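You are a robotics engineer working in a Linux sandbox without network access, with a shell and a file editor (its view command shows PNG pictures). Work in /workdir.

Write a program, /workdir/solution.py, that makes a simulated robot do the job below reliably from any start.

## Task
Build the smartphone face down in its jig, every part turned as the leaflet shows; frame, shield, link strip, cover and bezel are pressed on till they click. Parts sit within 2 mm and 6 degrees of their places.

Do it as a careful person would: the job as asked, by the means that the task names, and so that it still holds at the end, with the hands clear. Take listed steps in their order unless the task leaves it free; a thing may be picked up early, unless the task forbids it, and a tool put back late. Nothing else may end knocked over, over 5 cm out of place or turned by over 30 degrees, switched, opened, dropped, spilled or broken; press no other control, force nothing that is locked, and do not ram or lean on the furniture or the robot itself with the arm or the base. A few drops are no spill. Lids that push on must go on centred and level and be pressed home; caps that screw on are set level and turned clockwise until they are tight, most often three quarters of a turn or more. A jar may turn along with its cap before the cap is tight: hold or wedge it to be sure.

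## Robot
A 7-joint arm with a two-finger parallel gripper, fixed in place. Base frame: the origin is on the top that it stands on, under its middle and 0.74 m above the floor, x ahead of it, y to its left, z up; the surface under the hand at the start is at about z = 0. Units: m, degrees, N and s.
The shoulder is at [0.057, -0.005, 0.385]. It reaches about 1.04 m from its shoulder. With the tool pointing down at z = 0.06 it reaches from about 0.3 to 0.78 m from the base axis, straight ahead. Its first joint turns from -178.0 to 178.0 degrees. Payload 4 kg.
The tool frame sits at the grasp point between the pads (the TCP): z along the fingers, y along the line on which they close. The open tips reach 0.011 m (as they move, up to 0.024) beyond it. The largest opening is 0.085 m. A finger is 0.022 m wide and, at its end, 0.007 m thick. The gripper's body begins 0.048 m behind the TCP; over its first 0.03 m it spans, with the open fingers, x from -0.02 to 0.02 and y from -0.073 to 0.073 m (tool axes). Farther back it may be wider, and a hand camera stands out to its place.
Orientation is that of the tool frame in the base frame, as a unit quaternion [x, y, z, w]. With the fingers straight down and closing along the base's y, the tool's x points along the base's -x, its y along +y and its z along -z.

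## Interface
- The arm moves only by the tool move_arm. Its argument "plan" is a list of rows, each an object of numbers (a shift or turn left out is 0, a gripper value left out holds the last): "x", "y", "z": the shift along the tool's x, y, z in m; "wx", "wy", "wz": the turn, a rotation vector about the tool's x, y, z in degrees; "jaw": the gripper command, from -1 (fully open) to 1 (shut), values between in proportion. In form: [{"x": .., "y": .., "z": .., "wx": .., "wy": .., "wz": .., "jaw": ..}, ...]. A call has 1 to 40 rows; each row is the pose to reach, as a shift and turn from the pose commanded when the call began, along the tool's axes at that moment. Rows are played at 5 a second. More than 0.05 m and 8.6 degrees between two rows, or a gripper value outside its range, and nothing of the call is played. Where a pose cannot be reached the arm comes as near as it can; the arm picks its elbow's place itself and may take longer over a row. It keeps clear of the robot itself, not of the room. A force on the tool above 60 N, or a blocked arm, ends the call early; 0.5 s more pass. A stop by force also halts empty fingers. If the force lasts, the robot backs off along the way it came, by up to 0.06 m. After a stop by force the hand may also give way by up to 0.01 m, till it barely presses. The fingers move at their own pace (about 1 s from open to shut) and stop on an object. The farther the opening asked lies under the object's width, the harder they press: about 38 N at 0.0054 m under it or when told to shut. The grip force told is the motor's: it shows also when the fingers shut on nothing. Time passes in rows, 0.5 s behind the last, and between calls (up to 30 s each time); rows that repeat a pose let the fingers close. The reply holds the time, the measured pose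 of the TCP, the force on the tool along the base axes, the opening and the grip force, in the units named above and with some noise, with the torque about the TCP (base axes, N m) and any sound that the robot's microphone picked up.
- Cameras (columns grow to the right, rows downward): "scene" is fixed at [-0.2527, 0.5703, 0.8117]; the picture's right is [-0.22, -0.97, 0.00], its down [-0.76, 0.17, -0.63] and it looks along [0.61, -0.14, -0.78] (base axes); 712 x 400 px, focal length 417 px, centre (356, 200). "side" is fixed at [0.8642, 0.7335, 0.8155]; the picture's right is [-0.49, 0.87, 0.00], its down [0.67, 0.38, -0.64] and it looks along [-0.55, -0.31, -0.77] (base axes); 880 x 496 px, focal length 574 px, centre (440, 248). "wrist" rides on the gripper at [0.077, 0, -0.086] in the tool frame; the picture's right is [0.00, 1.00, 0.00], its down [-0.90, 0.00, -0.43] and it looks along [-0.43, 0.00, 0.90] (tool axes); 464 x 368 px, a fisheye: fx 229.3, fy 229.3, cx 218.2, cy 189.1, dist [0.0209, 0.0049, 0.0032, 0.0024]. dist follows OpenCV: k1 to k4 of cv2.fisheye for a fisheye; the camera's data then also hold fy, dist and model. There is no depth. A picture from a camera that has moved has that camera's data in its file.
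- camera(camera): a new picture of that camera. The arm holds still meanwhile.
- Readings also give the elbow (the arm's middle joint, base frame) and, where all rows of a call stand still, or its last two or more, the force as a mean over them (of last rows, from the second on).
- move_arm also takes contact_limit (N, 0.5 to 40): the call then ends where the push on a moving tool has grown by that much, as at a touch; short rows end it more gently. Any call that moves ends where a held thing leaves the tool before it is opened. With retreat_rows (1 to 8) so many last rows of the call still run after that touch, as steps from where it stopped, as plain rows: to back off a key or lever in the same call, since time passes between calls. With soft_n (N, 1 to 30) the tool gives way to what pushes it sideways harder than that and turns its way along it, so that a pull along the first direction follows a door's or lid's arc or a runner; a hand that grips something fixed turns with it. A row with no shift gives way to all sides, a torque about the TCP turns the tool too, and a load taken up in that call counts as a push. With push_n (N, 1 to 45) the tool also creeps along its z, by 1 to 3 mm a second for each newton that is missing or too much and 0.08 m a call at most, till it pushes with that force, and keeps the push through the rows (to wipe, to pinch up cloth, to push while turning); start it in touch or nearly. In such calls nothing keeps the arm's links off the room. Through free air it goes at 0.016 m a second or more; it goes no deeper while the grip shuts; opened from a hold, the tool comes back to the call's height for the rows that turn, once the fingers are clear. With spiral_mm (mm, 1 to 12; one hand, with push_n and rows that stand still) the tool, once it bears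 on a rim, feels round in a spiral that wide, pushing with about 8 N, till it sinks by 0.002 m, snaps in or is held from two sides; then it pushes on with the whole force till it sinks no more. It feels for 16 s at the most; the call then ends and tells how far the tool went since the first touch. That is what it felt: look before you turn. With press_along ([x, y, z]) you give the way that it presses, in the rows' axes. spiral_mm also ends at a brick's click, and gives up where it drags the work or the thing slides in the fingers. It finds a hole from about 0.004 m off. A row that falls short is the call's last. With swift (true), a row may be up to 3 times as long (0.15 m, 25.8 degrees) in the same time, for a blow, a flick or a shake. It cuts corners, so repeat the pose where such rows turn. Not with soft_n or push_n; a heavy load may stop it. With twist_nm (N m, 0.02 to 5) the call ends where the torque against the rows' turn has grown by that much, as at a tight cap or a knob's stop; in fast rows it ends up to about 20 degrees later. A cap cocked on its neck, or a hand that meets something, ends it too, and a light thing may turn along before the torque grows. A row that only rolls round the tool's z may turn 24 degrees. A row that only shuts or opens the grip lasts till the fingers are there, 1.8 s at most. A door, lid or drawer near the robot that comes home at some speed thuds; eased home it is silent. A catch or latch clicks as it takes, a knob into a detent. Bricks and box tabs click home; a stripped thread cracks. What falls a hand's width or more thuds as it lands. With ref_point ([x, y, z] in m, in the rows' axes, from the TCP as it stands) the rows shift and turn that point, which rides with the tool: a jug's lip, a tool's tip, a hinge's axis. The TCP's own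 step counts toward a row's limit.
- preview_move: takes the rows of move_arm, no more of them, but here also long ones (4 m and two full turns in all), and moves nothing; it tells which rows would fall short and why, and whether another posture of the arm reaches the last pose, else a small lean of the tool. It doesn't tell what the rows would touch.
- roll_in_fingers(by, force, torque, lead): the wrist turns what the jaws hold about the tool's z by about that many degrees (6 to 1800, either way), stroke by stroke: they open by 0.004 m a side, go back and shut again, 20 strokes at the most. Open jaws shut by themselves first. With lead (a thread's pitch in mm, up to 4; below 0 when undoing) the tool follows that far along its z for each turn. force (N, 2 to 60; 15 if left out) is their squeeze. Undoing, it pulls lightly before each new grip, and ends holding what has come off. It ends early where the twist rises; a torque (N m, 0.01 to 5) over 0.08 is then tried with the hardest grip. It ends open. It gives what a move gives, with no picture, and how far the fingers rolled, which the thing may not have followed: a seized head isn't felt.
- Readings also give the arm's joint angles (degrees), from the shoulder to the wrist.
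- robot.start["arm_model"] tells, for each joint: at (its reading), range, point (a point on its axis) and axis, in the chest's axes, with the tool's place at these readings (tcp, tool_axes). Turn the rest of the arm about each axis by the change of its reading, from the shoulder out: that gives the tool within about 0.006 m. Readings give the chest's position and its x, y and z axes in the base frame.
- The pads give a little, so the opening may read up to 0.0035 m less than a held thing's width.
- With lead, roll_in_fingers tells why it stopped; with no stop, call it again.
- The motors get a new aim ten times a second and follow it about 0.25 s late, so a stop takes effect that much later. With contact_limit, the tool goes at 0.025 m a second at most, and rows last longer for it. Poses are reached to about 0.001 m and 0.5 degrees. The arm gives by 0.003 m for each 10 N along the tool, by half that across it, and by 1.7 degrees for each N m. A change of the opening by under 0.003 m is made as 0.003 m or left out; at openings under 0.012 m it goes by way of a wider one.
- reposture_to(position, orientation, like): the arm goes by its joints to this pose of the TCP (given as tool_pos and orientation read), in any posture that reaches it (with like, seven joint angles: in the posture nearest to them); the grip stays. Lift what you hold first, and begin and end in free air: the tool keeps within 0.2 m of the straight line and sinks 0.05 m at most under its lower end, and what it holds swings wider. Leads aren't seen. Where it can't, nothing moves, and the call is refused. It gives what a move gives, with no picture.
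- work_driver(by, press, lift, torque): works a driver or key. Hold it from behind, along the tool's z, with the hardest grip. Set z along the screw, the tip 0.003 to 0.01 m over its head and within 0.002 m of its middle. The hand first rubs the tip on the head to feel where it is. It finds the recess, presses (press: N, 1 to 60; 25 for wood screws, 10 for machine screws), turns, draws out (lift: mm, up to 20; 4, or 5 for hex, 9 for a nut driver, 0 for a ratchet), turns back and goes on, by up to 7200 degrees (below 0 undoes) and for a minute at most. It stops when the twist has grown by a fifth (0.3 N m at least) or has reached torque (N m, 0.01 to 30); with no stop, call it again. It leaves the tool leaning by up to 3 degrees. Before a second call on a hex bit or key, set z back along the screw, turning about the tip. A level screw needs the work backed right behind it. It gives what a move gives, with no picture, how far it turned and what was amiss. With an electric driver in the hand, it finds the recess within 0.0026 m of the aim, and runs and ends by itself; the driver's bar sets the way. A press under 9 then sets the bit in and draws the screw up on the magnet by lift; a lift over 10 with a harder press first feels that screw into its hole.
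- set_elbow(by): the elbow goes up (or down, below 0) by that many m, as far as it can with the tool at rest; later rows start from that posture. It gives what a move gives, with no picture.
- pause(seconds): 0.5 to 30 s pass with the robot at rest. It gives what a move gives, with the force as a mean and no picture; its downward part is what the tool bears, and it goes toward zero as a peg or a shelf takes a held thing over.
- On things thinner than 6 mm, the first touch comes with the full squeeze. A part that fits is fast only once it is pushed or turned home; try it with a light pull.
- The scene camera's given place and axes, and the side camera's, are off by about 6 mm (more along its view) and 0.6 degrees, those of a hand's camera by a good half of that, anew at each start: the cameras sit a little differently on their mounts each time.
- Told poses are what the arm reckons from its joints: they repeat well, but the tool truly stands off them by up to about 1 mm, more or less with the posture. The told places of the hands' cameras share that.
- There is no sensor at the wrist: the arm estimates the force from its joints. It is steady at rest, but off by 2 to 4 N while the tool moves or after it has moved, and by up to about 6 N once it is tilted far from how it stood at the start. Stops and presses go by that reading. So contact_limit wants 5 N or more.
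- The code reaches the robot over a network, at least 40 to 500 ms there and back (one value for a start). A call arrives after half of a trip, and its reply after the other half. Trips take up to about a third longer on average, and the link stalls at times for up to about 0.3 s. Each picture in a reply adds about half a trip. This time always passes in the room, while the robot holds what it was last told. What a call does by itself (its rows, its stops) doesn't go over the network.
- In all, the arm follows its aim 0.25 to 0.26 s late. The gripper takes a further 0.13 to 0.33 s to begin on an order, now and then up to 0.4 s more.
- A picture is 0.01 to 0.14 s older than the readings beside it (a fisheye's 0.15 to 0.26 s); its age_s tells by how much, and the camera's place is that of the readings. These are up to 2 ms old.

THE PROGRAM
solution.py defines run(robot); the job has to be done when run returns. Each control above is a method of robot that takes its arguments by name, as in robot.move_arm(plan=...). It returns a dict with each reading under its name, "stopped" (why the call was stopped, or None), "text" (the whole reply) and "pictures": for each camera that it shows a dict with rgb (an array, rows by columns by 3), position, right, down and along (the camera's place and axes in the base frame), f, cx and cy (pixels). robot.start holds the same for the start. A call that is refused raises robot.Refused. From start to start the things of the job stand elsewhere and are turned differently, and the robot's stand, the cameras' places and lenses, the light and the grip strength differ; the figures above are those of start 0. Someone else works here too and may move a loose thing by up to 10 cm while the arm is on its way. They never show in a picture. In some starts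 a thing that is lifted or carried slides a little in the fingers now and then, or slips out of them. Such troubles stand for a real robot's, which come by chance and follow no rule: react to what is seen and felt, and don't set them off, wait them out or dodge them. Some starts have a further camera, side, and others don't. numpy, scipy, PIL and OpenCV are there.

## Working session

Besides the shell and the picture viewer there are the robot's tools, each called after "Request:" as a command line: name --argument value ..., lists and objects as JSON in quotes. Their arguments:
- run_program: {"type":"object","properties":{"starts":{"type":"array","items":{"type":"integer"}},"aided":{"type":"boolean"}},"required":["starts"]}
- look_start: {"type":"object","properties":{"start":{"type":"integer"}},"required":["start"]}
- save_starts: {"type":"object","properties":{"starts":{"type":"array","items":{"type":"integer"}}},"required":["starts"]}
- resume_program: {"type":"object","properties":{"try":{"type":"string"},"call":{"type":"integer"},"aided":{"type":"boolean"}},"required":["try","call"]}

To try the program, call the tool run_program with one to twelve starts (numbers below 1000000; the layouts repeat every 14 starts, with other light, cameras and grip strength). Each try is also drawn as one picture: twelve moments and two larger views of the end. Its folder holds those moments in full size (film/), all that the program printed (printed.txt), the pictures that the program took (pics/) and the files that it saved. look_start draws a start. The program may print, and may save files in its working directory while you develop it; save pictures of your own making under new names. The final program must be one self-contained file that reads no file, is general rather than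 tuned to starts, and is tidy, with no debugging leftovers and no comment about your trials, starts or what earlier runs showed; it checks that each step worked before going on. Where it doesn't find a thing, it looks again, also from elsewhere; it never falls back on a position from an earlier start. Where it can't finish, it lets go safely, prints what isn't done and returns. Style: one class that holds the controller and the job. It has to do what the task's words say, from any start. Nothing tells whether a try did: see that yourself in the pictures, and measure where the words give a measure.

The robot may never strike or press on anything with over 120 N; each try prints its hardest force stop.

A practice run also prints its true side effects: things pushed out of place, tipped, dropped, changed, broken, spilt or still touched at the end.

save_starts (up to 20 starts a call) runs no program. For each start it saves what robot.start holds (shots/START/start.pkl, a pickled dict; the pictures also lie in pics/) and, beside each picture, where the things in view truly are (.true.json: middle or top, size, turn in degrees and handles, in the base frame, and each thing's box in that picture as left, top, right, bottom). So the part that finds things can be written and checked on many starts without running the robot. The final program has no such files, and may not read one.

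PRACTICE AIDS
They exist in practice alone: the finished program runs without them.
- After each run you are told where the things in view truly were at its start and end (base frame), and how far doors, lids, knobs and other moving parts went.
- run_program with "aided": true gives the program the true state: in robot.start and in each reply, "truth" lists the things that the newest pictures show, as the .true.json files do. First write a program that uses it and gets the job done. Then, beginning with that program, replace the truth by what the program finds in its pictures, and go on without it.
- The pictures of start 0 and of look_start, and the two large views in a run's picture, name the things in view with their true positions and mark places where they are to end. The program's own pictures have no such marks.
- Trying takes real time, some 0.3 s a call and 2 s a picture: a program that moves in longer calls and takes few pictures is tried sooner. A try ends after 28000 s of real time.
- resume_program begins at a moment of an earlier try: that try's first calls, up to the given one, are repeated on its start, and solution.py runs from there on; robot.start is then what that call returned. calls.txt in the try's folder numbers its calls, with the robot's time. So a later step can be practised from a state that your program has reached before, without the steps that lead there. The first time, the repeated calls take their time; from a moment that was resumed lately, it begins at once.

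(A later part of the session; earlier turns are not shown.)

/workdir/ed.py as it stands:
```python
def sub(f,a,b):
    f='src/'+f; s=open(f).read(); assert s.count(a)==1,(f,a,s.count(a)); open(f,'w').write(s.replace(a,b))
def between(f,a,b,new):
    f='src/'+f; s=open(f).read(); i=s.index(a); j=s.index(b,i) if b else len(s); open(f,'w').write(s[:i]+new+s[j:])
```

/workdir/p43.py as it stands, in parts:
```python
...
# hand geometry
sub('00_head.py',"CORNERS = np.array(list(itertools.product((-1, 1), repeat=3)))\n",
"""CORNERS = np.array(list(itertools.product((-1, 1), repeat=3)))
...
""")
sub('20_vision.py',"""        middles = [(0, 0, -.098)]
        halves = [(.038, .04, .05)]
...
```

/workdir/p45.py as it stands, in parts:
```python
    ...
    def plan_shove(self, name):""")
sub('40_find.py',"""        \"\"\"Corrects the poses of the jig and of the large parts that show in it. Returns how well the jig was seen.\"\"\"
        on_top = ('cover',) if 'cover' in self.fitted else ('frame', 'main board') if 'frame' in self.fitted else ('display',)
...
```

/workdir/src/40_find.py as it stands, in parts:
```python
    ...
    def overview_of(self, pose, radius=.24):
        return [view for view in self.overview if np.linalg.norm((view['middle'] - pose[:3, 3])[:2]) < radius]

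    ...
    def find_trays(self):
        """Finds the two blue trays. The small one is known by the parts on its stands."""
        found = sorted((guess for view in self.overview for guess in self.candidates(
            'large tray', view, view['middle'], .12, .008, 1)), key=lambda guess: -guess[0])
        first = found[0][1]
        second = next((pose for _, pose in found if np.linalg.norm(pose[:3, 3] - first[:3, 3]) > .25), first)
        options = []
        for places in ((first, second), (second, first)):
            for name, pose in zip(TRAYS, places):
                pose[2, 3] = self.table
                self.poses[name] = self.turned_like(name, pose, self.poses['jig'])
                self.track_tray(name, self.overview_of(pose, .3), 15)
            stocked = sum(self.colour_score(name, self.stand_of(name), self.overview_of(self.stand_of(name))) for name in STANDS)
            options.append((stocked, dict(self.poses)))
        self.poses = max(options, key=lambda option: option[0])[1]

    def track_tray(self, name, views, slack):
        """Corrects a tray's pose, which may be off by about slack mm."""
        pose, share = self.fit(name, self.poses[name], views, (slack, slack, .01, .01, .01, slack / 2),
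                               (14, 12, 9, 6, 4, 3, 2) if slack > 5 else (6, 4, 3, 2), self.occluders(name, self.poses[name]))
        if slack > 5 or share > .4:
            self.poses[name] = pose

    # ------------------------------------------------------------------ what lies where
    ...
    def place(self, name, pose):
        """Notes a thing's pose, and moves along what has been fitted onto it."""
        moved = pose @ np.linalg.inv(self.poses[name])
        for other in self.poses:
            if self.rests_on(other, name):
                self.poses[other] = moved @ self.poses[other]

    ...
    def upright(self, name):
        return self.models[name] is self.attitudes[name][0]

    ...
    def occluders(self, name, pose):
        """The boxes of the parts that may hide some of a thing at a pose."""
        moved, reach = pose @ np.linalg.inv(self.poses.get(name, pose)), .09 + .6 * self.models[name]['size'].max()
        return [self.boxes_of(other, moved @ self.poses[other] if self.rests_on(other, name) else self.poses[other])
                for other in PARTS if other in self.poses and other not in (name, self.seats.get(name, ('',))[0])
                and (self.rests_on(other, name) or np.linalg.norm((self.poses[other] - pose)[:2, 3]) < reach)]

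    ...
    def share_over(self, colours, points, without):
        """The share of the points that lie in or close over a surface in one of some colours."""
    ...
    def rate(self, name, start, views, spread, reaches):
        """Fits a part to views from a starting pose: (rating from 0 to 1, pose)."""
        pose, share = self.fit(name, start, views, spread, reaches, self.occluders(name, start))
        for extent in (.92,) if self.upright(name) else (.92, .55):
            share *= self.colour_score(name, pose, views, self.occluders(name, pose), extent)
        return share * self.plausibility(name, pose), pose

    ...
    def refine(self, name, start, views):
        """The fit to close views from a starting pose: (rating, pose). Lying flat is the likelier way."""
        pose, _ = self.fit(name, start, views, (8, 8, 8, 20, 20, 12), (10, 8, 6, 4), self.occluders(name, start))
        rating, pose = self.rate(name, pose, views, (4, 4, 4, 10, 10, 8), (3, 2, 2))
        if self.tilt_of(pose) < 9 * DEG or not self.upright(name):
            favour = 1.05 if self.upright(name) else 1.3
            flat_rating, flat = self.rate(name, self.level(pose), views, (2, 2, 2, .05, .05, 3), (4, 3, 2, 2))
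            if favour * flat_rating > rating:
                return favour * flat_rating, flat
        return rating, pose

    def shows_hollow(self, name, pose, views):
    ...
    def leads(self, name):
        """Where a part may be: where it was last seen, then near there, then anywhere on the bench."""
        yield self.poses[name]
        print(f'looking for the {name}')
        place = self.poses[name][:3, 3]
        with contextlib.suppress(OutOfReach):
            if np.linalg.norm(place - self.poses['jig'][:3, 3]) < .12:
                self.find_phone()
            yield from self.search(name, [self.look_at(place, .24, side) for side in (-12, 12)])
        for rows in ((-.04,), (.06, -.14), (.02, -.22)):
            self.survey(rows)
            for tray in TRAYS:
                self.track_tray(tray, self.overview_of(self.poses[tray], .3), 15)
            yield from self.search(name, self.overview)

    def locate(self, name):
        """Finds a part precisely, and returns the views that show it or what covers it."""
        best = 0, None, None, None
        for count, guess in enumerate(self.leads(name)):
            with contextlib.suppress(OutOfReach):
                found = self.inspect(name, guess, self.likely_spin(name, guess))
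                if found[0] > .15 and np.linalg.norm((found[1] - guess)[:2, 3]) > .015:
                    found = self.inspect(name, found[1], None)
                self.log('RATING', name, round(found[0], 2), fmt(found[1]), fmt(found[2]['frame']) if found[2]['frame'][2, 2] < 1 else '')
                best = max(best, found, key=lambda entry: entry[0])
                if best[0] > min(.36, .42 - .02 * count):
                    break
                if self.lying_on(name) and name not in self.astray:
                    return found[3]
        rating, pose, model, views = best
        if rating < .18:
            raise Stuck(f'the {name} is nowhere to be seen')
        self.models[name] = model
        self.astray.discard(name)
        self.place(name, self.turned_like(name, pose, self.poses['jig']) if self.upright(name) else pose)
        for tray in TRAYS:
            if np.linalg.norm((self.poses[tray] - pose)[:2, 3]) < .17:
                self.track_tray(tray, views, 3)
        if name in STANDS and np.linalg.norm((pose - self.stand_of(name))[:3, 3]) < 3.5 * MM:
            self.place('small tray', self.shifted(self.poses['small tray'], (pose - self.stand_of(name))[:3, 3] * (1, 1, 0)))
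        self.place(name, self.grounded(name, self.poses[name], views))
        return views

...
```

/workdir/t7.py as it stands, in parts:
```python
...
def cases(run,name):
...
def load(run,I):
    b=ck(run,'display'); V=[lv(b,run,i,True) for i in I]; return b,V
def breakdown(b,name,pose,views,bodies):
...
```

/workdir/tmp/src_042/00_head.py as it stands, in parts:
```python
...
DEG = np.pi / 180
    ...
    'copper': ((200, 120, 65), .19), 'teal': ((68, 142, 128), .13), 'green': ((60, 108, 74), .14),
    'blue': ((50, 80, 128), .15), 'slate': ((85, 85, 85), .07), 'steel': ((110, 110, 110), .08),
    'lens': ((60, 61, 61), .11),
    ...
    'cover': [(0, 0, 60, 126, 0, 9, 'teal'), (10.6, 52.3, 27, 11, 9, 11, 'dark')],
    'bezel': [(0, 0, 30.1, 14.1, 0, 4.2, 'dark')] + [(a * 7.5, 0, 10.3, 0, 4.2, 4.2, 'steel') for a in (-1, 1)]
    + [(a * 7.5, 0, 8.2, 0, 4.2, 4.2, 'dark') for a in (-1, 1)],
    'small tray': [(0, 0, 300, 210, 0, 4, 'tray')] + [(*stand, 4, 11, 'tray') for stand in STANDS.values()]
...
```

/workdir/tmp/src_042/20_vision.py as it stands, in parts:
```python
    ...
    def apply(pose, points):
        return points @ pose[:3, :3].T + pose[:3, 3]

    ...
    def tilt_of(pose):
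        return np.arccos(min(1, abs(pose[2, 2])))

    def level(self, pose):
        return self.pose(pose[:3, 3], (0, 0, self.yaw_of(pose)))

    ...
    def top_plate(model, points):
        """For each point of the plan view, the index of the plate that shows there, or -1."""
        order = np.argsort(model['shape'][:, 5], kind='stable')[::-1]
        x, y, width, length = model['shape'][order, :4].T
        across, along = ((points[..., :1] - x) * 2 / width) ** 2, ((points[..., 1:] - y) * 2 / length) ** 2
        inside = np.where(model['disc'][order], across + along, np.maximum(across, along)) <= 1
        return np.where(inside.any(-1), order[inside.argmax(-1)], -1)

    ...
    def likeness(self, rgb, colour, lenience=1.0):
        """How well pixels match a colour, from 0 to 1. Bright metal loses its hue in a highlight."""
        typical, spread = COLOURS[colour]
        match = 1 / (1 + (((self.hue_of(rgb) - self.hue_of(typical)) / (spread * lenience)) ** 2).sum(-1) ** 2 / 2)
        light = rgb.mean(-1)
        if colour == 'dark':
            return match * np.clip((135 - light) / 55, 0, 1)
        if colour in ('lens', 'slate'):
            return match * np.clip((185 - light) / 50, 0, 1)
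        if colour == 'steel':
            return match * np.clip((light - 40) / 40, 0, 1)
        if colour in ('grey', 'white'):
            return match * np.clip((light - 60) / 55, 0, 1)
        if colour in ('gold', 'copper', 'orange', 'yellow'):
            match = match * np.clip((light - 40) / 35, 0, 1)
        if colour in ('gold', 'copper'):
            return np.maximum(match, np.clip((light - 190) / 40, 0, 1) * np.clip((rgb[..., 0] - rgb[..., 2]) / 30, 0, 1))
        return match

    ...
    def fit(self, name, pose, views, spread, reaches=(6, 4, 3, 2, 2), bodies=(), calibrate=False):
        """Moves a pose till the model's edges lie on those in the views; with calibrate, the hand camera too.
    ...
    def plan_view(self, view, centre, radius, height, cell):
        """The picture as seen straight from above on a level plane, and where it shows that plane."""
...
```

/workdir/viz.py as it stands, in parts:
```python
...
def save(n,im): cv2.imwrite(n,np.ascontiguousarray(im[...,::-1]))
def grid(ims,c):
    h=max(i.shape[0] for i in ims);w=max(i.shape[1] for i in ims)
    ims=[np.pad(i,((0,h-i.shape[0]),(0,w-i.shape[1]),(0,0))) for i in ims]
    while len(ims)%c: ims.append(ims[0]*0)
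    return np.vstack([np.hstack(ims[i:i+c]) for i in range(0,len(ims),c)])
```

```bash
cd /workdir && cat > p46.py <<'EOF'
from ed import *
sub('40_find.py',"""        \"\"\"Corrects a tray's pose, which may be off by about slack mm.\"\"\"
        pose, share = self.fit(name, self.poses[name], views, (slack, slack, .01, .01, .01, slack / 2),
                               (14, 12, 9, 6, 4, 3, 2) if slack > 5 else (6, 4, 3, 2), self.occluders(name, self.poses[name]))
        if slack > 5 or share > .4:
            self.poses[name] = pose
""","""        \"\"\"Corrects a tray's pose, which may be off by about slack mm, if at least a share of its edges agree. Tells if so.\"\"\"
        pose, share = self.fit(name, self.poses[name], views, (slack, slack, .01, .01, .01, slack / 2),
                               (14, 12, 9, 6, 4, 3, 2) if slack > 5 else (6, 4, 3, 2), self.occluders(name, self.poses[name]))
        if share >= least:
            self.poses[name] = pose
        return share >= least
""")
sub('40_find.py',"def track_tray(self, name, views, slack):","def track_tray(self, name, views, slack=15, least=0.0):")
sub('40_find.py',"self.track_tray(name, self.overview_of(pose, .3), 15)","self.track_tray(name, self.overview_of(pose, .3))")
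sub('40_find.py',"self.track_tray(tray, self.overview_of(self.poses[tray], .3), 15)","self.track_tray(tray, self.overview_of(self.poses[tray], .3))")
sub('40_find.py',"""            if np.linalg.norm((self.poses[tray] - pose)[:2, 3]) < .17:
                self.track_tray(tray, views, 3)
""","""            if np.linalg.norm((self.poses[tray] - pose)[:2, 3]) < .17 and not self.track_tray(tray, views, 3, .4):
                self.track_tray(tray, views, 15, .42)
""")
sub('40_find.py',"""        if self.tilt_of(pose) < 9 * DEG or not self.upright(name):
            favour = 1.05 if self.upright(name) else 1.3
            flat_rating, flat = self.rate(name, self.level(pose), views, (2, 2, 2, .05, .05, 3), (4, 3, 2, 2))
            if favour * flat_rating > rating:
                return favour * flat_rating, flat
        return rating, pose
""","""        favour, fits = 1.05 if self.upright(name) else 1.3, [(rating, pose)]
        for flat in [pose] if self.tilt_of(pose) < 9 * DEG else [pose, start]:
            rating, flat = self.rate(name, self.level(flat), views, (2, 2, 2, .05, .05, 3), (4, 3, 2, 2))
            fits.append((favour * rating, flat))
        return max(fits, key=lambda entry: entry[0])
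""")
EOF
cp -r src tmp/src_p45; python3 p46.py && head -30 off2.py && python3 mk.py e_job.py && time python3 bench.py 42 '.' | cut -c1-200 | head -80
```

```text
import pickle,glob,json,numpy as np,cv2,time,sys,os
os.chdir('/workdir')
exec(compile(''.join(open(f).read() for f in sorted(glob.glob('src/*.py'))),'src','exec'))
from viz import save,grid
from truth import truth
class R0:
    class Refused(Exception): pass
    def preview_move(s,plan): return dict(text='every row is in reach')
    def __init__(s,n=0): s.start=pickle.load(open(f'shots/{n}/start.pkl','rb'))
PhoneBuilder.log=lambda self,*a: print(*a)
def new(n=0): return PhoneBuilder(R0(n))
def ck(run,tag):
    b=new(); b.__dict__.update(pickle.load(open(sorted(glob.glob(f'{rd(run)}/ck_*{tag}*.pkl'))[0],'rb'))); return b
def rd(run): return sorted(glob.glob(f"runs/{run[0]:03d}_start{run[1]}" if isinstance(run,tuple) else f"runs/{int(run):03d}_*"))[0]
def raw(run,i): return pickle.load(open(f'{rd(run)}/v{i:04d}.pkl','rb'))
def ids(run): return [int(f[-8:-4]) for f in sorted(glob.glob(f'{rd(run)}/v*.pkl'))]
def lv(b,run,i,state=False):
    o=raw(run,i)
    if state: b.mount,b.poses,b.held,b.grip,b.fitted=o['mount'],dict(o['poses']),o['held'],o['grip'],set(o.get('fitted',o.get('done',()))); b.seats.update(o.get('seats',{})); b.tool=o['tool']; b.width=o['width']; b.models={n:b.attitudes[n][o.get('att',{}).get(n,0)] for n in b.models}
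    v=b.view_of(o['picture'],b.hand_boxes(o['tool'],o['width']) if o['hand'] else None); v['id']=i; v['tool']=o['tool']
    return v
def fmt(T): return f"{np.round(T[:3,3]*1e3,2).tolist()} {Rotation.from_matrix(T[:3,:3]).as_euler('ZYX',degrees=True).round(1).tolist()}"
def draw(b,name,T,v,scale=4,pad=14,bodies=()):
    pts,g,f,w,t=b.match_edges(name,T,v,2,bodies)
    allp=b.project(v,b.apply(T,b.models[name]['points']))[0]
    lo=np.maximum(allp.min(0)-pad,0).astype(int); hi=np.minimum(allp.max(0)+pad,v['rgb'].shape[1::-1]).astype(int)
    if (hi<=lo).any(): return np.zeros((10,10,3),np.uint8)
    if scale>20: scale=scale/(hi-lo).max()
    im=cv2.resize(v['rgb'][lo[1]:hi[1],lo[0]:hi[0]],None,fx=scale,fy=scale,interpolation=cv2.INTER_CUBIC)
    for u,ff,ww in zip(b.project(v,pts)[0],f,w):
battery         n=31 old 0.79 new 0.79
bezel           n=35 old 0.48 new 0.49
charging board  n=36 old 0.56 new 0.56
    (42, 135) [1368, 1371] old 0.22  [-0.88, -3.12, 1.15] [-0.0, 12.8, -35.3] new 0.46  [-0.45, -0.28, 0.76] [1.2, 0.0, 0.0]
    (42, 135) [1385, 1388] old 0.16  [-1.02, -2.61, -0.13] [4.6, 9.4, -33.1] new 0.55  [-0.6, -0.25, 0.6] [0.6, 0.0, 0.0]
    (42, 135) [1467, 1470] old 0.07 T [4.97, -5.53, 5.97] [179.4, 0.0, 0.0] new 0.62  [-0.18, -0.27, 1.2] [-0.6, 0.0, -0.0]
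cover           n=65 old 0.87 new 0.86
    (42, 114) [872, 875] old 0.99  [863.18, -347.63, 2.62] [141.4, 0.0, 0.0] new 0.23  [833.46, -384.87, 2.51] [141.4, -0.0, -0.0]
display         n=35 old 0.73 new 0.73
earpiece        n=24 old 0.94 new 0.94
frame           n=47 old 0.73 new 0.73
gold camera     n=27 old 0.61 new 0.61
    (42, 135) [673, 676] old 0.53  [-1.16, -0.81, 1.54] [0.2, 18.2, -10.4] new 0.61  [0.18, 0.08, -0.06] [0.9, -0.0, 0.0]
link strip      n=41 old 0.71 new 0.70
    (42, 127) [1033, 1036] old 0.11  [-0.65, 0.27, -6.32] [-179.8, 3.9, -0.3] new 0.37  [-2.12, 0.41, -1.26] [-177.6, -1.0, -8.3]
loudspeaker     n=32 old 0.70 new 0.72
    (42, 118) [258, 261] old 0.28  [230.43, 338.61, 9.29] [88.3, -10.9, 3.4] new 0.30  [219.32, 338.5, 10.1] [84.1, 0.0, -0.0]
    (42, 126) [327, 330] old 0.48  [-2.57, 0.29, 2.61] [-179.6, -34.1, 0.1] new 0.76  [0.41, 0.28, 1.31] [-179.6, -0.0, 0.0]
    (42, 136) [904, 907] old 0.36  [-1.14, -0.9, 0.44] [1.8, 8.9, -16.1] new 0.47  [-0.29, 1.34, 0.7] [-0.6, -0.0, 0.0]
main board      n=110 old 0.66 new 0.66
motor           n=26 old 0.74 new 0.74
shield          n=48 old 0.82 new 0.67
    (42, 114) [74, 77] old 0.26  [750.15, -191.67, 16.55] [17.1, 11.8, -23.5] new 0.18 E [729.34, -212.92, 11.18] [14.7, 0.0, -0.0]
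    (42, 114) [86, 89] old 0.17 T [719.93, -199.15, 27.62] [103.4, 0.0, 0.0] new 0.23  [748.6, -190.48, 13.17] [103.2, 20.4, 2.2]
    (42, 114) [711, 714] old 0.77  [-0.13, 0.31, 0.64] [1.6, -0.0, 0.0] new 0.23  [-0.13, 0.31, 0.64] [1.6, -0.0, 0.0]
    (42, 118) [632, 635] old 0.77  [0.09, 0.36, 1.69] [179.4, -0.0, -0.0] new 0.26  [-0.01, -0.55, 0.5] [90.0, -0.0, 0.0]
    (42, 127) [763, 766] old 0.73  [0.18, -0.44, -0.68] [-179.0, 0.0, -0.0] new 0.25  [0.11, -0.29, -0.39] [-179.2, -3.4, -1.3]
    (42, 133) [809, 812] old 0.75  [-0.41, -0.14, 0.57] [-0.6, 0.0, 0.0] new 0.30  [-0.4, -0.14, 0.56] [-0.5, 0.0, 0.0]
    (42, 135) [67, 70] old 0.21  [776.61, -331.42, 11.77] [116.9, -8.4, 1.7] new 0.23  [777.04, -332.55, 13.48] [-153.1, -0.0, -0.0]
    (42, 135) [79, 82] old 0.44 T [778.5, -324.9, 19.33] [117.1, 0.0, 0.0] new 0.16  [778.07, -331.77, 16.13] [116.5, -0.0, 0.0]
    (42, 135) [115, 118] old 0.27 T [769.44, -299.06, 22.0] [115.9, 0.0, 0.0] new 0.15 E [745.41, -304.62, 14.85] [28.1, -0.0, -0.0]
    (42, 135) [127, 130] old 0.49  [776.3, -334.46, 22.51] [116.5, -6.3, 32.2] new 0.28  [777.27, -333.09, 14.44] [-153.2, -0.0, -0.0]
    (42, 135) [148, 151] old 0.3  [779.57, -331.77, 14.08] [-147.9, -35.8, -6.0] new 0.30  [777.26, -333.03, 13.71] [-153.4, -0.0, -0.0]
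    (42, 135) [172, 175] old 0.39 T [776.12, -338.88, 22.74] [116.6, 0.0, 0.0] new 0.31  [776.99, -333.18, 13.9] [-152.9, -0.0, -0.0]
    (42, 135) [216, 219] old 0.27 T [770.05, -298.19, 21.8] [116.7, 0.0, 0.0] new 0.16  [751.61, -308.77, 14.21] [118.9, 0.0, -0.0]
    (42, 135) [234, 237] old 0.23  [758.91, -265.63, 21.32] [24.2, 23.5, -6.1] new 0.16  [735.74, -278.13, 14.86] [117.8, 0.0, 0.0]
    (42, 136) [599, 602] old 0.8  [0.02, 0.24, 1.0] [-1.1, 0.0, 0.0] new 0.36 E [-2.25, -3.23, 3.52] [88.5, -0.0, 0.0]
    (42, 137) [63, 66] old 0.21  [545.2, -240.03, 11.34] [84.4, 11.9, -20.8] new 0.23  [547.2, -237.93, 17.41] [78.7, -0.0, 0.0]
    (42, 137) [694, 697] old 0.83  [0.35, -0.32, 0.9] [-0.3, -0.0, -0.0] new 0.33  [0.35, -0.32, 0.9] [-0.3, -0.0, -0.0]
silver camera   n=29 old 0.86 new 0.86
    (42, 133) [129, 132] old 0.41 T [257.08, 388.84, 17.0] [-179.8, 0.0, 0.0] new 0.37 F [257.08, 388.84, 17.0] [0.2, -0.0, -0.0]
    (42, 133) [415, 419] old 0.34 T [258.79, 386.66, 14.9] [-179.7, 0.0, 0.0] new 0.34 E [258.79, 386.66, 14.9] [-179.7, -0.0, -0.0]
real	3m43.247s
user	7m17.340s
sys	0m2.325s
```

```bash
cd /workdir && cat > p47.py <<'EOF'
from ed import *
between('40_find.py',"    def share_over(","    def rate(",'''    def share_over(self, colours, points, without):
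        """The share of the points at which the uppermost surface is close by and has one of some colours."""
        over, nearest = np.zeros(len(points), bool), np.full(len(points), .016)
        for name in self.poses:
            model, local = self.models[name], self.apply(np.linalg.inv(self.poses[name]), points)
            plates = self.top_plate(model, local[:, :2])
            heights = local[:, 2] - model['shape'][plates, 5]
            top = (plates >= 0) & (heights < nearest) & (name != without)
            over[top], nearest[top] = np.isin(model['colours'], colours)[plates[top]], heights[top]
        return over.mean()

''')
EOF
cat ed.py; python3 p47.py && sed -n '/def share_over/,/def rate/p' src/40_find.py && time python3 bench.py 42 'shield' | cut -c1-200 | head -40; grep -n "RATING cover" runs/042_start114/log.txt | head
```

```text
def sub(f,a,b):
    f='src/'+f; s=open(f).read(); assert s.count(a)==1,(f,a,s.count(a)); open(f,'w').write(s.replace(a,b))
def between(f,a,b,new):
    f='src/'+f; s=open(f).read(); i=s.index(a); j=s.index(b,i) if b else len(s); open(f,'w').write(s[:i]+new+s[j:])
    def share_over(self, colours, points, without):
        """The share of the points at which the uppermost surface is close by and has one of some colours."""
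        over, nearest = np.zeros(len(points), bool), np.full(len(points), .016)
        for name in self.poses:
            model, local = self.models[name], self.apply(np.linalg.inv(self.poses[name]), points)
            plates = self.top_plate(model, local[:, :2])
            heights = local[:, 2] - model['shape'][plates, 5]
            top = (plates >= 0) & (heights < nearest) & (name != without)
            over[top], nearest[top] = np.isin(model['colours'], colours)[plates[top]], heights[top]
        return over.mean()

    def rate(self, name, start, views, spread, reaches):
shield          n=48 old 0.82 new 0.80
    (42, 114) [74, 77] old 0.26  [750.15, -191.67, 16.55] [17.1, 11.8, -23.5] new 0.18 E [729.34, -212.92, 11.18] [14.7, 0.0, -0.0]
    (42, 114) [86, 89] old 0.17 T [719.93, -199.15, 27.62] [103.4, 0.0, 0.0] new 0.23  [748.6, -190.48, 13.17] [103.2, 20.4, 2.2]
    (42, 135) [67, 70] old 0.21  [776.61, -331.42, 11.77] [116.9, -8.4, 1.7] new 0.23  [777.04, -332.55, 13.48] [-153.1, -0.0, -0.0]
    (42, 135) [79, 82] old 0.44 T [778.5, -324.9, 19.33] [117.1, 0.0, 0.0] new 0.16  [778.07, -331.77, 16.13] [116.5, -0.0, 0.0]
    (42, 135) [115, 118] old 0.27 T [769.44, -299.06, 22.0] [115.9, 0.0, 0.0] new 0.15 E [745.41, -304.62, 14.85] [28.1, -0.0, -0.0]
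    (42, 135) [127, 130] old 0.49  [776.3, -334.46, 22.51] [116.5, -6.3, 32.2] new 0.28  [777.27, -333.09, 14.44] [-153.2, -0.0, -0.0]
    (42, 135) [148, 151] old 0.3  [779.57, -331.77, 14.08] [-147.9, -35.8, -6.0] new 0.30  [777.26, -333.03, 13.71] [-153.4, -0.0, -0.0]
    (42, 135) [172, 175] old 0.39 T [776.12, -338.88, 22.74] [116.6, 0.0, 0.0] new 0.31  [776.99, -333.18, 13.9] [-152.9, -0.0, -0.0]
    (42, 135) [216, 219] old 0.27 T [770.05, -298.19, 21.8] [116.7, 0.0, 0.0] new 0.16  [751.61, -308.77, 14.21] [118.9, 0.0, -0.0]
    (42, 135) [234, 237] old 0.23  [758.91, -265.63, 21.32] [24.2, 23.5, -6.1] new 0.16  [735.74, -278.13, 14.86] [117.8, 0.0, 0.0]
    (42, 137) [63, 66] old 0.21  [545.2, -240.03, 11.34] [84.4, 11.9, -20.8] new 0.23  [547.2, -237.93, 17.41] [78.7, -0.0, 0.0]
263:[858 t1151.7] RATING cover 0.94 [854.65, -340.78, 2.83] [149.8, 0.0, 0.0] 
266:[875 t1189.5] RATING cover 0.99 [863.18, -347.63, 2.62] [141.4, -0.0, -0.0] 
269:[892 t1221.8] RATING cover 0.86 [838.81, -329.9, 2.6] [139.6, -0.0, -0.0] 
272:[908 t1254.4] RATING cover 0.93 [849.4, -344.46, 2.75] [125.6, -0.0, 0.0] 
277:[923 t1283.1] RATING cover 0.9 [843.54, -348.77, 2.96] [125.8, -0.0, 0.0] 
280:[939 t1312.9] RATING cover 0.87 [837.55, -340.8, 2.87] [124.6, -0.0, 0.0] 
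285:[954 t1343.6] RATING cover 0.91 [838.41, -347.84, 2.86] [124.7, 0.0, 0.0] 
290:[969 t1374.3] RATING cover 0.93 [855.26, -337.47, 2.51] [124.3, 0.0, 0.0] 
293:[985 t1408.7] RATING cover 0.87 [848.92, -328.73, 2.67] [122.9, -0.0, -0.0] 
296:[1001 t1440.4] RATING cover 0.9 [851.43, -333.85, 2.82] [118.5, -0.0, 0.0] 
real	0m46.342s
user	1m28.506s
sys	0m0.333s
```

```bash
cd /workdir && for r in 042 037; do for d in runs/${r}_*; do echo -n "$d: "; grep "RATING bezel" $d/log.txt | awk '{printf "%s ", $5}'; echo; done; done; time python3 t8.py 2 4 5 2>&1 | cut -c1-150 | grep -v "^      carry" | head -70
```

```text
runs/042_start114: 0.57 0.46 0.41 
runs/042_start118: 0.48 0.47 0.48 
runs/042_start126: 0.51 0.3 0.38 0.43 0.4 
runs/042_start127: 
runs/042_start128: 0.83 0.44 0.43 
runs/042_start129: 0.58 0.51 0.51 
runs/042_start130: 0.6 0.47 0.6 
runs/042_start131: 
runs/042_start133: 0.59 0.37 0.4 
runs/042_start135: 0.44 0.28 0.35 0.16 0.38 
runs/042_start136: 0.45 0.39 0.41 
runs/042_start137: 0.01 0.55 0.55 0.55 
runs/037_start112: 0.78 0.33 0.35 0.08 0.6 0.53 
runs/037_start114: 
runs/037_start116: 0.75 0.43 0.52 0.5 
runs/037_start117: 0.42 0.44 0.46 
runs/037_start118: 
runs/037_start119: 0.51 0.53 0.6 
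runs/037_start120: 0.52 0.68 0.68 
runs/037_start121: 0.75 0.59 0.54 
runs/037_start122: 0.58 0.52 0.54 
runs/037_start123: 0.38 0.47 0.33 0.51 0.01 0.56 0.42 0.37 
runs/037_start124: 0.63 0.57 0.57 
runs/037_start125: 0.58 0.54 0.53 
=== layout 2
  display
   take display hold [-0.0, -2.53, 20.57] [90.0, 10.0, 0.0] cost 2.3057 width 0.0600 bite 0.0006
    time 0.4
  frame
   slide [45.69, 8.64, 0.0] [0.0, 0.0, 0.0]
   take frame hold [1.8, -2.53, 15.79] [91.1, 9.9, 6.1] cost 8.4836 width 0.0600 bite 0.0016
   down [698.28, -245.23, 11.0] [149.0, 0.0, 0.0]
   take frame hold [0.0, 0.0, 17.42] [90.0, 0.0, 0.0] cost 1.9404 width 0.0600 bite 0.0016
    time 2.3
  cover
   push [28.39, -0.09, 0.0] [-3.0, 0.0, 0.0] [-39.89, 40.27, 35.0] [-89.0, -2.8, -39.9]
   push [-17.75, 2.31, 0.0] [-14.8, 0.0, 0.0] [32.58, -57.91, 35.83] [-87.8, -7.9, -31.1]
   slide [0.72, 9.27, 0.0] [0.0, 0.0, 0.0]
   push [-11.53, 0.97, 0.0] [-9.6, 0.0, 0.0] [31.35, -54.2, 35.37] [-86.2, -14.9, -28.7]
   push [9.16, -0.01, 0.0] [-1.0, 0.0, 0.0] [-44.62, 46.93, 35.36] [-86.1, -15.5, -28.3]
   push [-5.78, 0.24, 0.0] [-4.8, 0.0, 0.0] [29.81, -51.8, 35.09] [-85.5, -19.7, -25.8]
   take cover hold [1.03, 39.99, 23.81] [92.5, 39.9, 3.9] cost 8.6617 width 0.0600 bite 0.0033
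   down [737.71, -268.92, 11.0] [59.0, 0.0, 0.0]
   take cover hold [0.0, 25.2, 22.52] [90.0, 0.0, 0.0] cost 1.0959 width 0.0600 bite 0.0030
    time 16.8
=== layout 4
  display
   take display hold [0.0, 2.53, 17.83] [90.0, -10.0, 0.0] cost 1.1549 width 0.0600 bite 0.0033
    time 0.3
  frame
   take frame hold [0.0, 22.67, 19.08] [-90.0, -10.0, 0.0] cost 3.4510 width 0.0600 bite 0.0016
    time 0.1
  cover
   push [18.32, -0.04, 0.0] [-1.9, 0.0, 0.0] [-39.56, 43.41, 35.8] [-87.0, -8.3, -39.3]
   push [-17.75, 2.31, 0.0] [-14.8, 0.0, 0.0] [32.0, -55.72, 35.34] [-86.8, -12.0, -29.9]
   push [18.32, -0.04, 0.0] [-1.9, 0.0, 0.0] [-44.53, 46.72, 35.37] [-86.1, -15.1, -28.6]
   push [-11.53, 0.97, 0.0] [-9.6, 0.0, 0.0] [29.72, -51.69, 35.06] [-85.4, -19.9, -25.6]
   take cover hold [0.0, 14.79, 24.33] [90.0, 40.0, -0.0] cost 4.8114 width 0.0600 bite 0.0044
    time 19.0
=== layout 5
  display
   slide [6.9, -45.99, 0.0] [-0.0, 0.0, 0.0]
   push [17.75, 2.31, 0.0] [14.8, 0.0, 0.0] [-43.41, -42.87, 32.55] [-92.2, 7.8, -31.1]
   take display hold [-0.0, -39.99, 19.94] [-90.0, 40.0, 0.0] cost 5.6866 width 0.0600 bite 0.0028
    time 1.6
  frame
   take frame hold [0.0, 15.13, 19.82] [-90.0, 10.0, 0.0] cost 3.1278 width 0.0600 bite 0.0009
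    time 0.2
  cover
   push [28.39, -0.09, 0.0] [-3.0, 0.0, 0.0] [-39.63, 62.06, 34.49] [-90.0, 0.1, -40.0]
   push [-17.75, 2.31, 0.0] [-14.8, 0.0, 0.0] [28.83, -60.03, 33.79] [-89.1, -4.1, -23.7]
   push [9.16, -0.01, 0.0] [-1.0, 0.0, 0.0] [-43.51, 43.45, 35.15] [-87.5, -8.9, -30.9]
   push [-11.53, 0.97, 0.0] [-9.6, 0.0, 0.0] [28.01, -56.92, 33.79] [-88.0, -10.3, -21.8]
   take cover hold [2.06, 39.99, 25.61] [95.0, 39.7, 7.8] cost 17.3510 width 0.0600 bite -0.0001
   down [726.93, -243.87, 11.0] [66.0, 0.0, 0.0]
   take cover hold [0.0, 12.6, 22.52] [90.0, 0.0, 0.0] cost 0.4611 width 0.0600 bite 0.0030
    time 13.7
real	0m54.917s
user	0m54.996s
sys	0m0.096s
```

```bash
cd /workdir && cat > t27.py <<'EOF'
from t7 import *
ims=[]
for run in [(42,126),(42,135),(42,133),(37,112),(37,123),(42,130)]:
    C=[c for c in cases(run,'bezel') if c[1]>.25]
    for I,r,T in C[:1]+C[1:2]+C[-1:]:
        b,V=load(run,I); b.place('bezel',T); bod=b.occluders('bezel',T)
        _,sh=b.fit('bezel',T,V,(2,2,2,3,3,3),(2,2),bod)
        print(run,I,r,'share %.2f'%sh,breakdown(b,'bezel',T,V,bod))
        for v in V:
            rgb,_,_=b.plan_view(dict(v,hand=None),T[:3,3],.022,T[2,3]+.0042,.00022)
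            ims.append(np.clip(rgb*1.3,0,255).astype(np.uint8))
save('tmp/a.png',grid(ims,6))
EOF
python3 t27.py
```

```text
(42, 126) [882, 886] 0.51 share 0.67  dark:0.78[42, 42, 43] steel:0.49[58, 58, 58]
(42, 126) [913, 916] 0.3 share 0.48  dark:0.69[40, 42, 41] steel:0.42[53, 53, 53]
(42, 126) [960, 963] 0.4 share 0.55  dark:0.71[41, 43, 42] steel:0.47[57, 58, 57]
(42, 135) [1579, 1583] 0.44 share 0.53  dark:0.76[54, 54, 56] steel:0.73[102, 101, 100]
(42, 135) [1622, 1626] 0.28 share 0.42  dark:0.65[51, 55, 54] steel:0.61[76, 75, 73]
(42, 135) [1689, 1693] 0.38 share 0.53  dark:0.71[50, 52, 51] steel:0.60[69, 67, 66]
(42, 133) [1009, 1013] 0.59 share 0.67  dark:0.83[49, 50, 52] steel:0.70[73, 73, 73]
(42, 133) [1047, 1050] 0.37 share 0.49  dark:0.74[44, 47, 46] steel:0.56[66, 67, 66]
(42, 133) [1061, 1064] 0.4 share 0.50  dark:0.74[46, 48, 47] steel:0.61[70, 70, 69]
(37, 112) [821, 825] 0.78 share 0.83  dark:0.81[62, 62, 64] steel:0.89[103, 102, 101]
(37, 112) [855, 858] 0.33 share 0.49  dark:0.66[52, 54, 54] steel:0.60[66, 65, 64]
(37, 112) [914, 918] 0.53 share 0.71  dark:0.64[59, 60, 60] steel:0.79[137, 138, 133]
(37, 123) [124, 127] 0.38 share 0.21  dark:0.91[70, 68, 68] steel:0.72[69, 67, 67]
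(37, 123) [145, 148] 0.47 share 0.57  dark:0.94[71, 70, 69]
(37, 123) [1050, 1053] 0.37 share 0.53  dark:0.69[54, 56, 55] steel:0.68[73, 71, 71]
(42, 130) [892, 895] 0.6 share 0.72  dark:0.77[49, 49, 51] steel:0.66[71, 71, 72]
(42, 130) [924, 927] 0.47 share 0.62  dark:0.71[43, 45, 47] steel:0.56[67, 66, 68]
(42, 130) [937, 940] 0.6 share 0.74  dark:0.73[45, 47, 48] steel:0.67[74, 75, 76]
```

View /workdir/tmp/a.png

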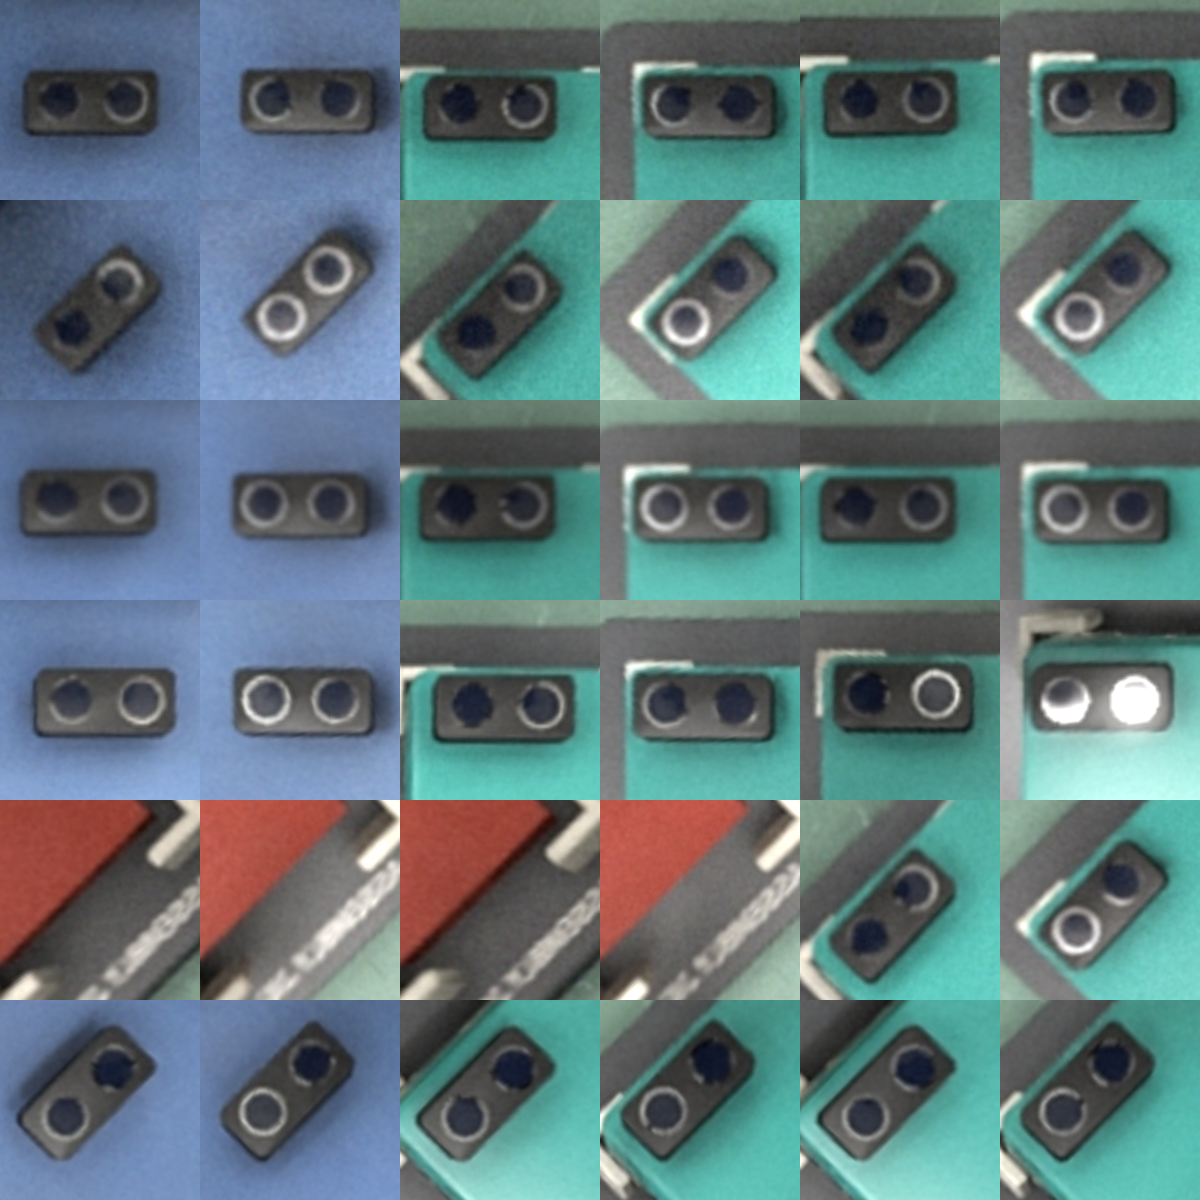

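```bash
cd /workdir && cat > p48.py <<'EOF'
from ed import *
sub('00_head.py',"""[(a * 7.5, 0, 10.3, 0, 4.2, 4.2, 'steel') for a in (-1, 1)]
    + [(a * 7.5, 0, 8.2, 0, 4.2, 4.2, 'dark') for a in (-1, 1)],""","""[(a * 7.5, 0, 8, 0, 4.2, 4.2, 'navy') for a in (-1, 1)],""")
sub('00_head.py',"'steel': ((110, 110, 110), .08)","'navy': ((38, 42, 58), .12)")
sub('20_vision.py',"""        if colour == 'steel':
            return match * np.clip((light - 40) / 40, 0, 1)
""","")
sub('20_vision.py',"""        if colour == 'dark':
""","""        if colour in ('dark', 'navy'):
""")
EOF
python3 p48.py; python3 t27.py; time python3 bench.py 42,37 bezel | cut -c1-200
```

```text
(42, 126) [882, 886] 0.51 share 0.94  dark:0.94[47, 47, 47] navy:0.74[29, 31, 40]
(42, 126) [913, 916] 0.3 share 0.66  dark:0.86[45, 47, 45] navy:0.73[24, 26, 36]
(42, 126) [960, 963] 0.4 share 0.77  dark:0.88[46, 48, 46] navy:0.74[26, 29, 37]
(42, 135) [1579, 1583] 0.44 share 0.64  dark:0.79[58, 58, 59] navy:0.47[49, 51, 57]
(42, 135) [1622, 1626] 0.28 share 0.50  dark:0.75[55, 60, 58] navy:0.58[38, 40, 50]
(42, 135) [1689, 1693] 0.38 share 0.71  dark:0.80[54, 56, 55] navy:0.59[35, 38, 48]
(42, 133) [1009, 1013] 0.59 share 0.87  dark:0.95[56, 56, 56] navy:0.65[38, 39, 47]
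(42, 133) [1047, 1050] 0.37 share 0.59  dark:0.82[49, 51, 50] navy:0.59[32, 33, 43]
(42, 133) [1061, 1064] 0.4 share 0.56  dark:0.82[49, 53, 52] navy:0.57[33, 35, 42]
(37, 112) [821, 825] 0.78 share 0.91  dark:0.82[71, 71, 70] navy:0.55[53, 55, 62]
(37, 112) [855, 858] 0.33 share 0.66  dark:0.82[60, 62, 61] navy:0.80[34, 36, 47]
(37, 112) [914, 918] 0.53 share 0.71  dark:0.67[66, 67, 65] navy:0.27[64, 64, 68]
(37, 123) [124, 127] 0.38 share 0.31  dark:0.90[69, 68, 67] navy:0.11[70, 70, 69]
(37, 123) [145, 148] 0.47 share 0.57  dark:0.94[71, 70, 69]
(37, 123) [1050, 1053] 0.37 share 0.65  dark:0.78[59, 61, 60] navy:0.60[38, 40, 49]
(42, 130) [892, 895] 0.6 share 0.88  dark:0.91[55, 55, 56] navy:0.66[34, 37, 46]
(42, 130) [924, 927] 0.47 share 0.80  dark:0.88[50, 51, 50] navy:0.62[32, 34, 42]
(42, 130) [937, 940] 0.6 share 0.89  dark:0.89[53, 54, 52] navy:0.66[34, 37, 44]
bezel           n=74 old 0.51 new 0.61
    (37, 123) [124, 127] old 0.38 T [538.33, -13.96, 13.57] [135.0, 0.0, 0.0] new 0.16  [538.33, -13.98, 13.66] [135.0, -0.0, -0.0]
    (37, 123) [145, 148] old 0.47 T [538.31, -14.02, 13.18] [135.0, 0.0, 0.0] new 0.17  [538.33, -14.03, 13.26] [135.0, -0.0, 0.0]
    (37, 123) [166, 169] old 0.33 T [537.44, -14.08, 15.11] [135.0, 0.0, 0.0] new 0.14  [568.08, -41.09, 11.65] [45.0, -0.0, 0.0]
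    (42, 135) [1622, 1626] old 0.28  [-0.34, 1.08, 2.61] [0.3, -0.4, 21.0] new 0.56  [-0.27, -0.95, 2.3] [0.1, -0.5, -8.7]
real	0m22.120s
user	0m42.558s
sys	0m0.275s
```

```bash
cd /workdir && sed -i "s/'navy': ((38, 42, 58), .12)/'navy': ((33, 36, 45), .11)/" src/00_head.py && python3 t27.py | cut -c1-110 | head -18; python3 bench.py 42,37 bezel | cut -c1-200; cat t24.py | head -40
```

```text
(42, 126) [882, 886] 0.51 share 0.95  dark:0.94[47, 47, 47] navy:0.86[29, 31, 40]
(42, 126) [913, 916] 0.3 share 0.68  dark:0.86[45, 47, 45] navy:0.76[24, 26, 36]
(42, 126) [960, 963] 0.4 share 0.77  dark:0.88[46, 48, 46] navy:0.77[26, 29, 37]
(42, 135) [1579, 1583] 0.44 share 0.63  dark:0.79[58, 58, 59] navy:0.63[49, 51, 57]
(42, 135) [1622, 1626] 0.28 share 0.53  dark:0.75[55, 60, 58] navy:0.66[38, 40, 50]
(42, 135) [1689, 1693] 0.38 share 0.73  dark:0.80[54, 56, 55] navy:0.67[35, 38, 48]
(42, 133) [1009, 1013] 0.59 share 0.89  dark:0.95[56, 56, 56] navy:0.86[38, 39, 47]
(42, 133) [1047, 1050] 0.37 share 0.61  dark:0.82[49, 51, 50] navy:0.73[32, 33, 43]
(42, 133) [1061, 1064] 0.4 share 0.57  dark:0.82[49, 53, 52] navy:0.74[33, 35, 42]
(37, 112) [821, 825] 0.78 share 0.95  dark:0.82[71, 71, 70] navy:0.80[53, 55, 62]
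(37, 112) [855, 858] 0.33 share 0.66  dark:0.82[60, 62, 61] navy:0.84[34, 36, 47]
(37, 112) [914, 918] 0.53 share 0.73  dark:0.67[66, 67, 65] navy:0.33[64, 64, 68]
(37, 123) [124, 127] 0.38 share 0.31  dark:0.90[69, 68, 67] navy:0.26[70, 70, 69]
(37, 123) [145, 148] 0.47 share 0.57  dark:0.94[71, 70, 69]
(37, 123) [1050, 1053] 0.37 share 0.66  dark:0.78[59, 61, 60] navy:0.67[38, 40, 49]
(42, 130) [892, 895] 0.6 share 0.87  dark:0.91[55, 55, 56] navy:0.68[34, 37, 46]
(42, 130) [924, 927] 0.47 share 0.78  dark:0.88[50, 51, 50] navy:0.62[32, 34, 42]
(42, 130) [937, 940] 0.6 share 0.86  dark:0.89[53, 54, 52] navy:0.67[34, 37, 44]
bezel           n=74 old 0.51 new 0.64
    (37, 123) [124, 127] old 0.38 T [538.33, -13.96, 13.57] [135.0, 0.0, 0.0] new 0.21  [538.33, -13.99, 13.67] [135.0, -0.0, -0.0]
    (37, 123) [145, 148] old 0.47 T [538.31, -14.02, 13.18] [135.0, 0.0, 0.0] new 0.22  [538.32, -14.01, 13.18] [134.9, -0.0, 0.0]
    (37, 123) [166, 169] old 0.33 T [537.44, -14.08, 15.11] [135.0, 0.0, 0.0] new 0.18  [568.11, -41.1, 11.56] [44.9, -0.0, 0.0]
"""take_stock benchmark: t24.py RUNS [v]"""
import os; os.environ['OMP_NUM_THREADS']=os.environ['OPENBLAS_NUM_THREADS']='1'
from off2 import *
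import multiprocessing as mp, warnings
warnings.simplefilter('ignore'); cv2.setNumThreads(1)
PhoneBuilder.log=lambda *a:None
def job(d):
    run=(int(d[5:8]),int(d.split('start')[1])); st=pickle.load(open(sorted(glob.glob(d+'/ck_*'))[0],'rb'))
    b=new(); b.__dict__.update({k:st[k] for k in ('overview','mount','balance','table','leaflet')}); b.poses={k:st['poses'][k] for k in ('jig',)+TRAYS}
    b.take_stock(); T=truth(run[1]%14); out=[]
    for n in PARTS:
        if n in T:
            e=[np.linalg.norm(P[n][:2,3]-T[n]['centre'][:2])/MM for P in (st['poses'],b.poses)]
            if max(e)>9: out.append(f'{n} old {e[0]:.0f} new {e[1]:.0f}'+(' '+fmt(b.poses[n]) if e[1]>9 else ''))
    return f'{run} L{run[1]%14} '+'; '.join(out) if out else None
if __name__=='__main__':
    D=sorted(sum((glob.glob(f'runs/{int(r):03d}_*') for r in sys.argv[1].split(',')),[]))
    with mp.Pool(2) as p: print('\n'.join(filter(None,p.map(job,D,1))))
```

```bash
cd /workdir && sed -i "s/'navy': ((33, 36, 45), .11)/'navy': ((32, 35, 46), .1)/" src/00_head.py && python3 bench.py 42,37 bezel | cut -c1-200; time python3 t24.py 42,37 | cut -c1-220
```

```text
bezel           n=74 old 0.51 new 0.61
    (37, 123) [124, 127] old 0.38 T [538.33, -13.96, 13.57] [135.0, 0.0, 0.0] new 0.16  [538.33, -13.98, 13.65] [135.0, -0.0, -0.0]
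    (37, 123) [145, 148] old 0.47 T [538.31, -14.02, 13.18] [135.0, 0.0, 0.0] new 0.17  [538.32, -14.01, 13.21] [134.9, -0.0, 0.0]
    (37, 123) [166, 169] old 0.33 T [537.44, -14.08, 15.11] [135.0, 0.0, 0.0] new 0.14  [568.12, -41.09, 11.56] [44.9, 0.0, 0.0]
    (42, 135) [1622, 1626] old 0.28  [-0.34, 1.08, 2.61] [0.3, -0.4, 21.0] new 0.55  [-0.27, -0.94, 2.28] [0.0, -0.4, -8.6]
(37, 121) L9 shield old 612 new 583 [749.51, -307.43, 13.62] [117.2, 0.1, 0.4]
(37, 122) L10 loudspeaker old 1 new 69 [400.55, 90.9, 11.06] [131.5, -1.6, 3.8]
(37, 123) L11 shield old 390 new 390 [550.88, -233.27, 20.28] [76.2, 3.6, 6.4]; bezel old 178 new 3
(42, 114) L2 shield old 359 new 2
(42, 118) L6 loudspeaker old 85 new 1
(42, 129) L3 cover old 11 new 11 [784.16, -340.71, 13.9] [137.9, -19.1, -8.0]
(42, 133) L7 silver camera old 258 new 258 [417.15, 370.42, 28.4] [-179.2, -2.6, 17.8]; battery old 20 new 20 [-0.73, 303.71, 4.9] [155.3, 12.0, -2.5]
(42, 135) L9 shield old 615 new 615 [773.72, -328.07, 20.25] [118.2, 0.3, -3.4]
(42, 137) L11 shield old 392 new 392 [545.67, -238.04, 13.55] [80.2, 7.2, -2.5]; bezel old 2 new 10 [393.09, 93.47, 10.96] [130.0, 0.0, 0.0]
real	3m16.889s
user	6m13.857s
sys	0m9.122s
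```

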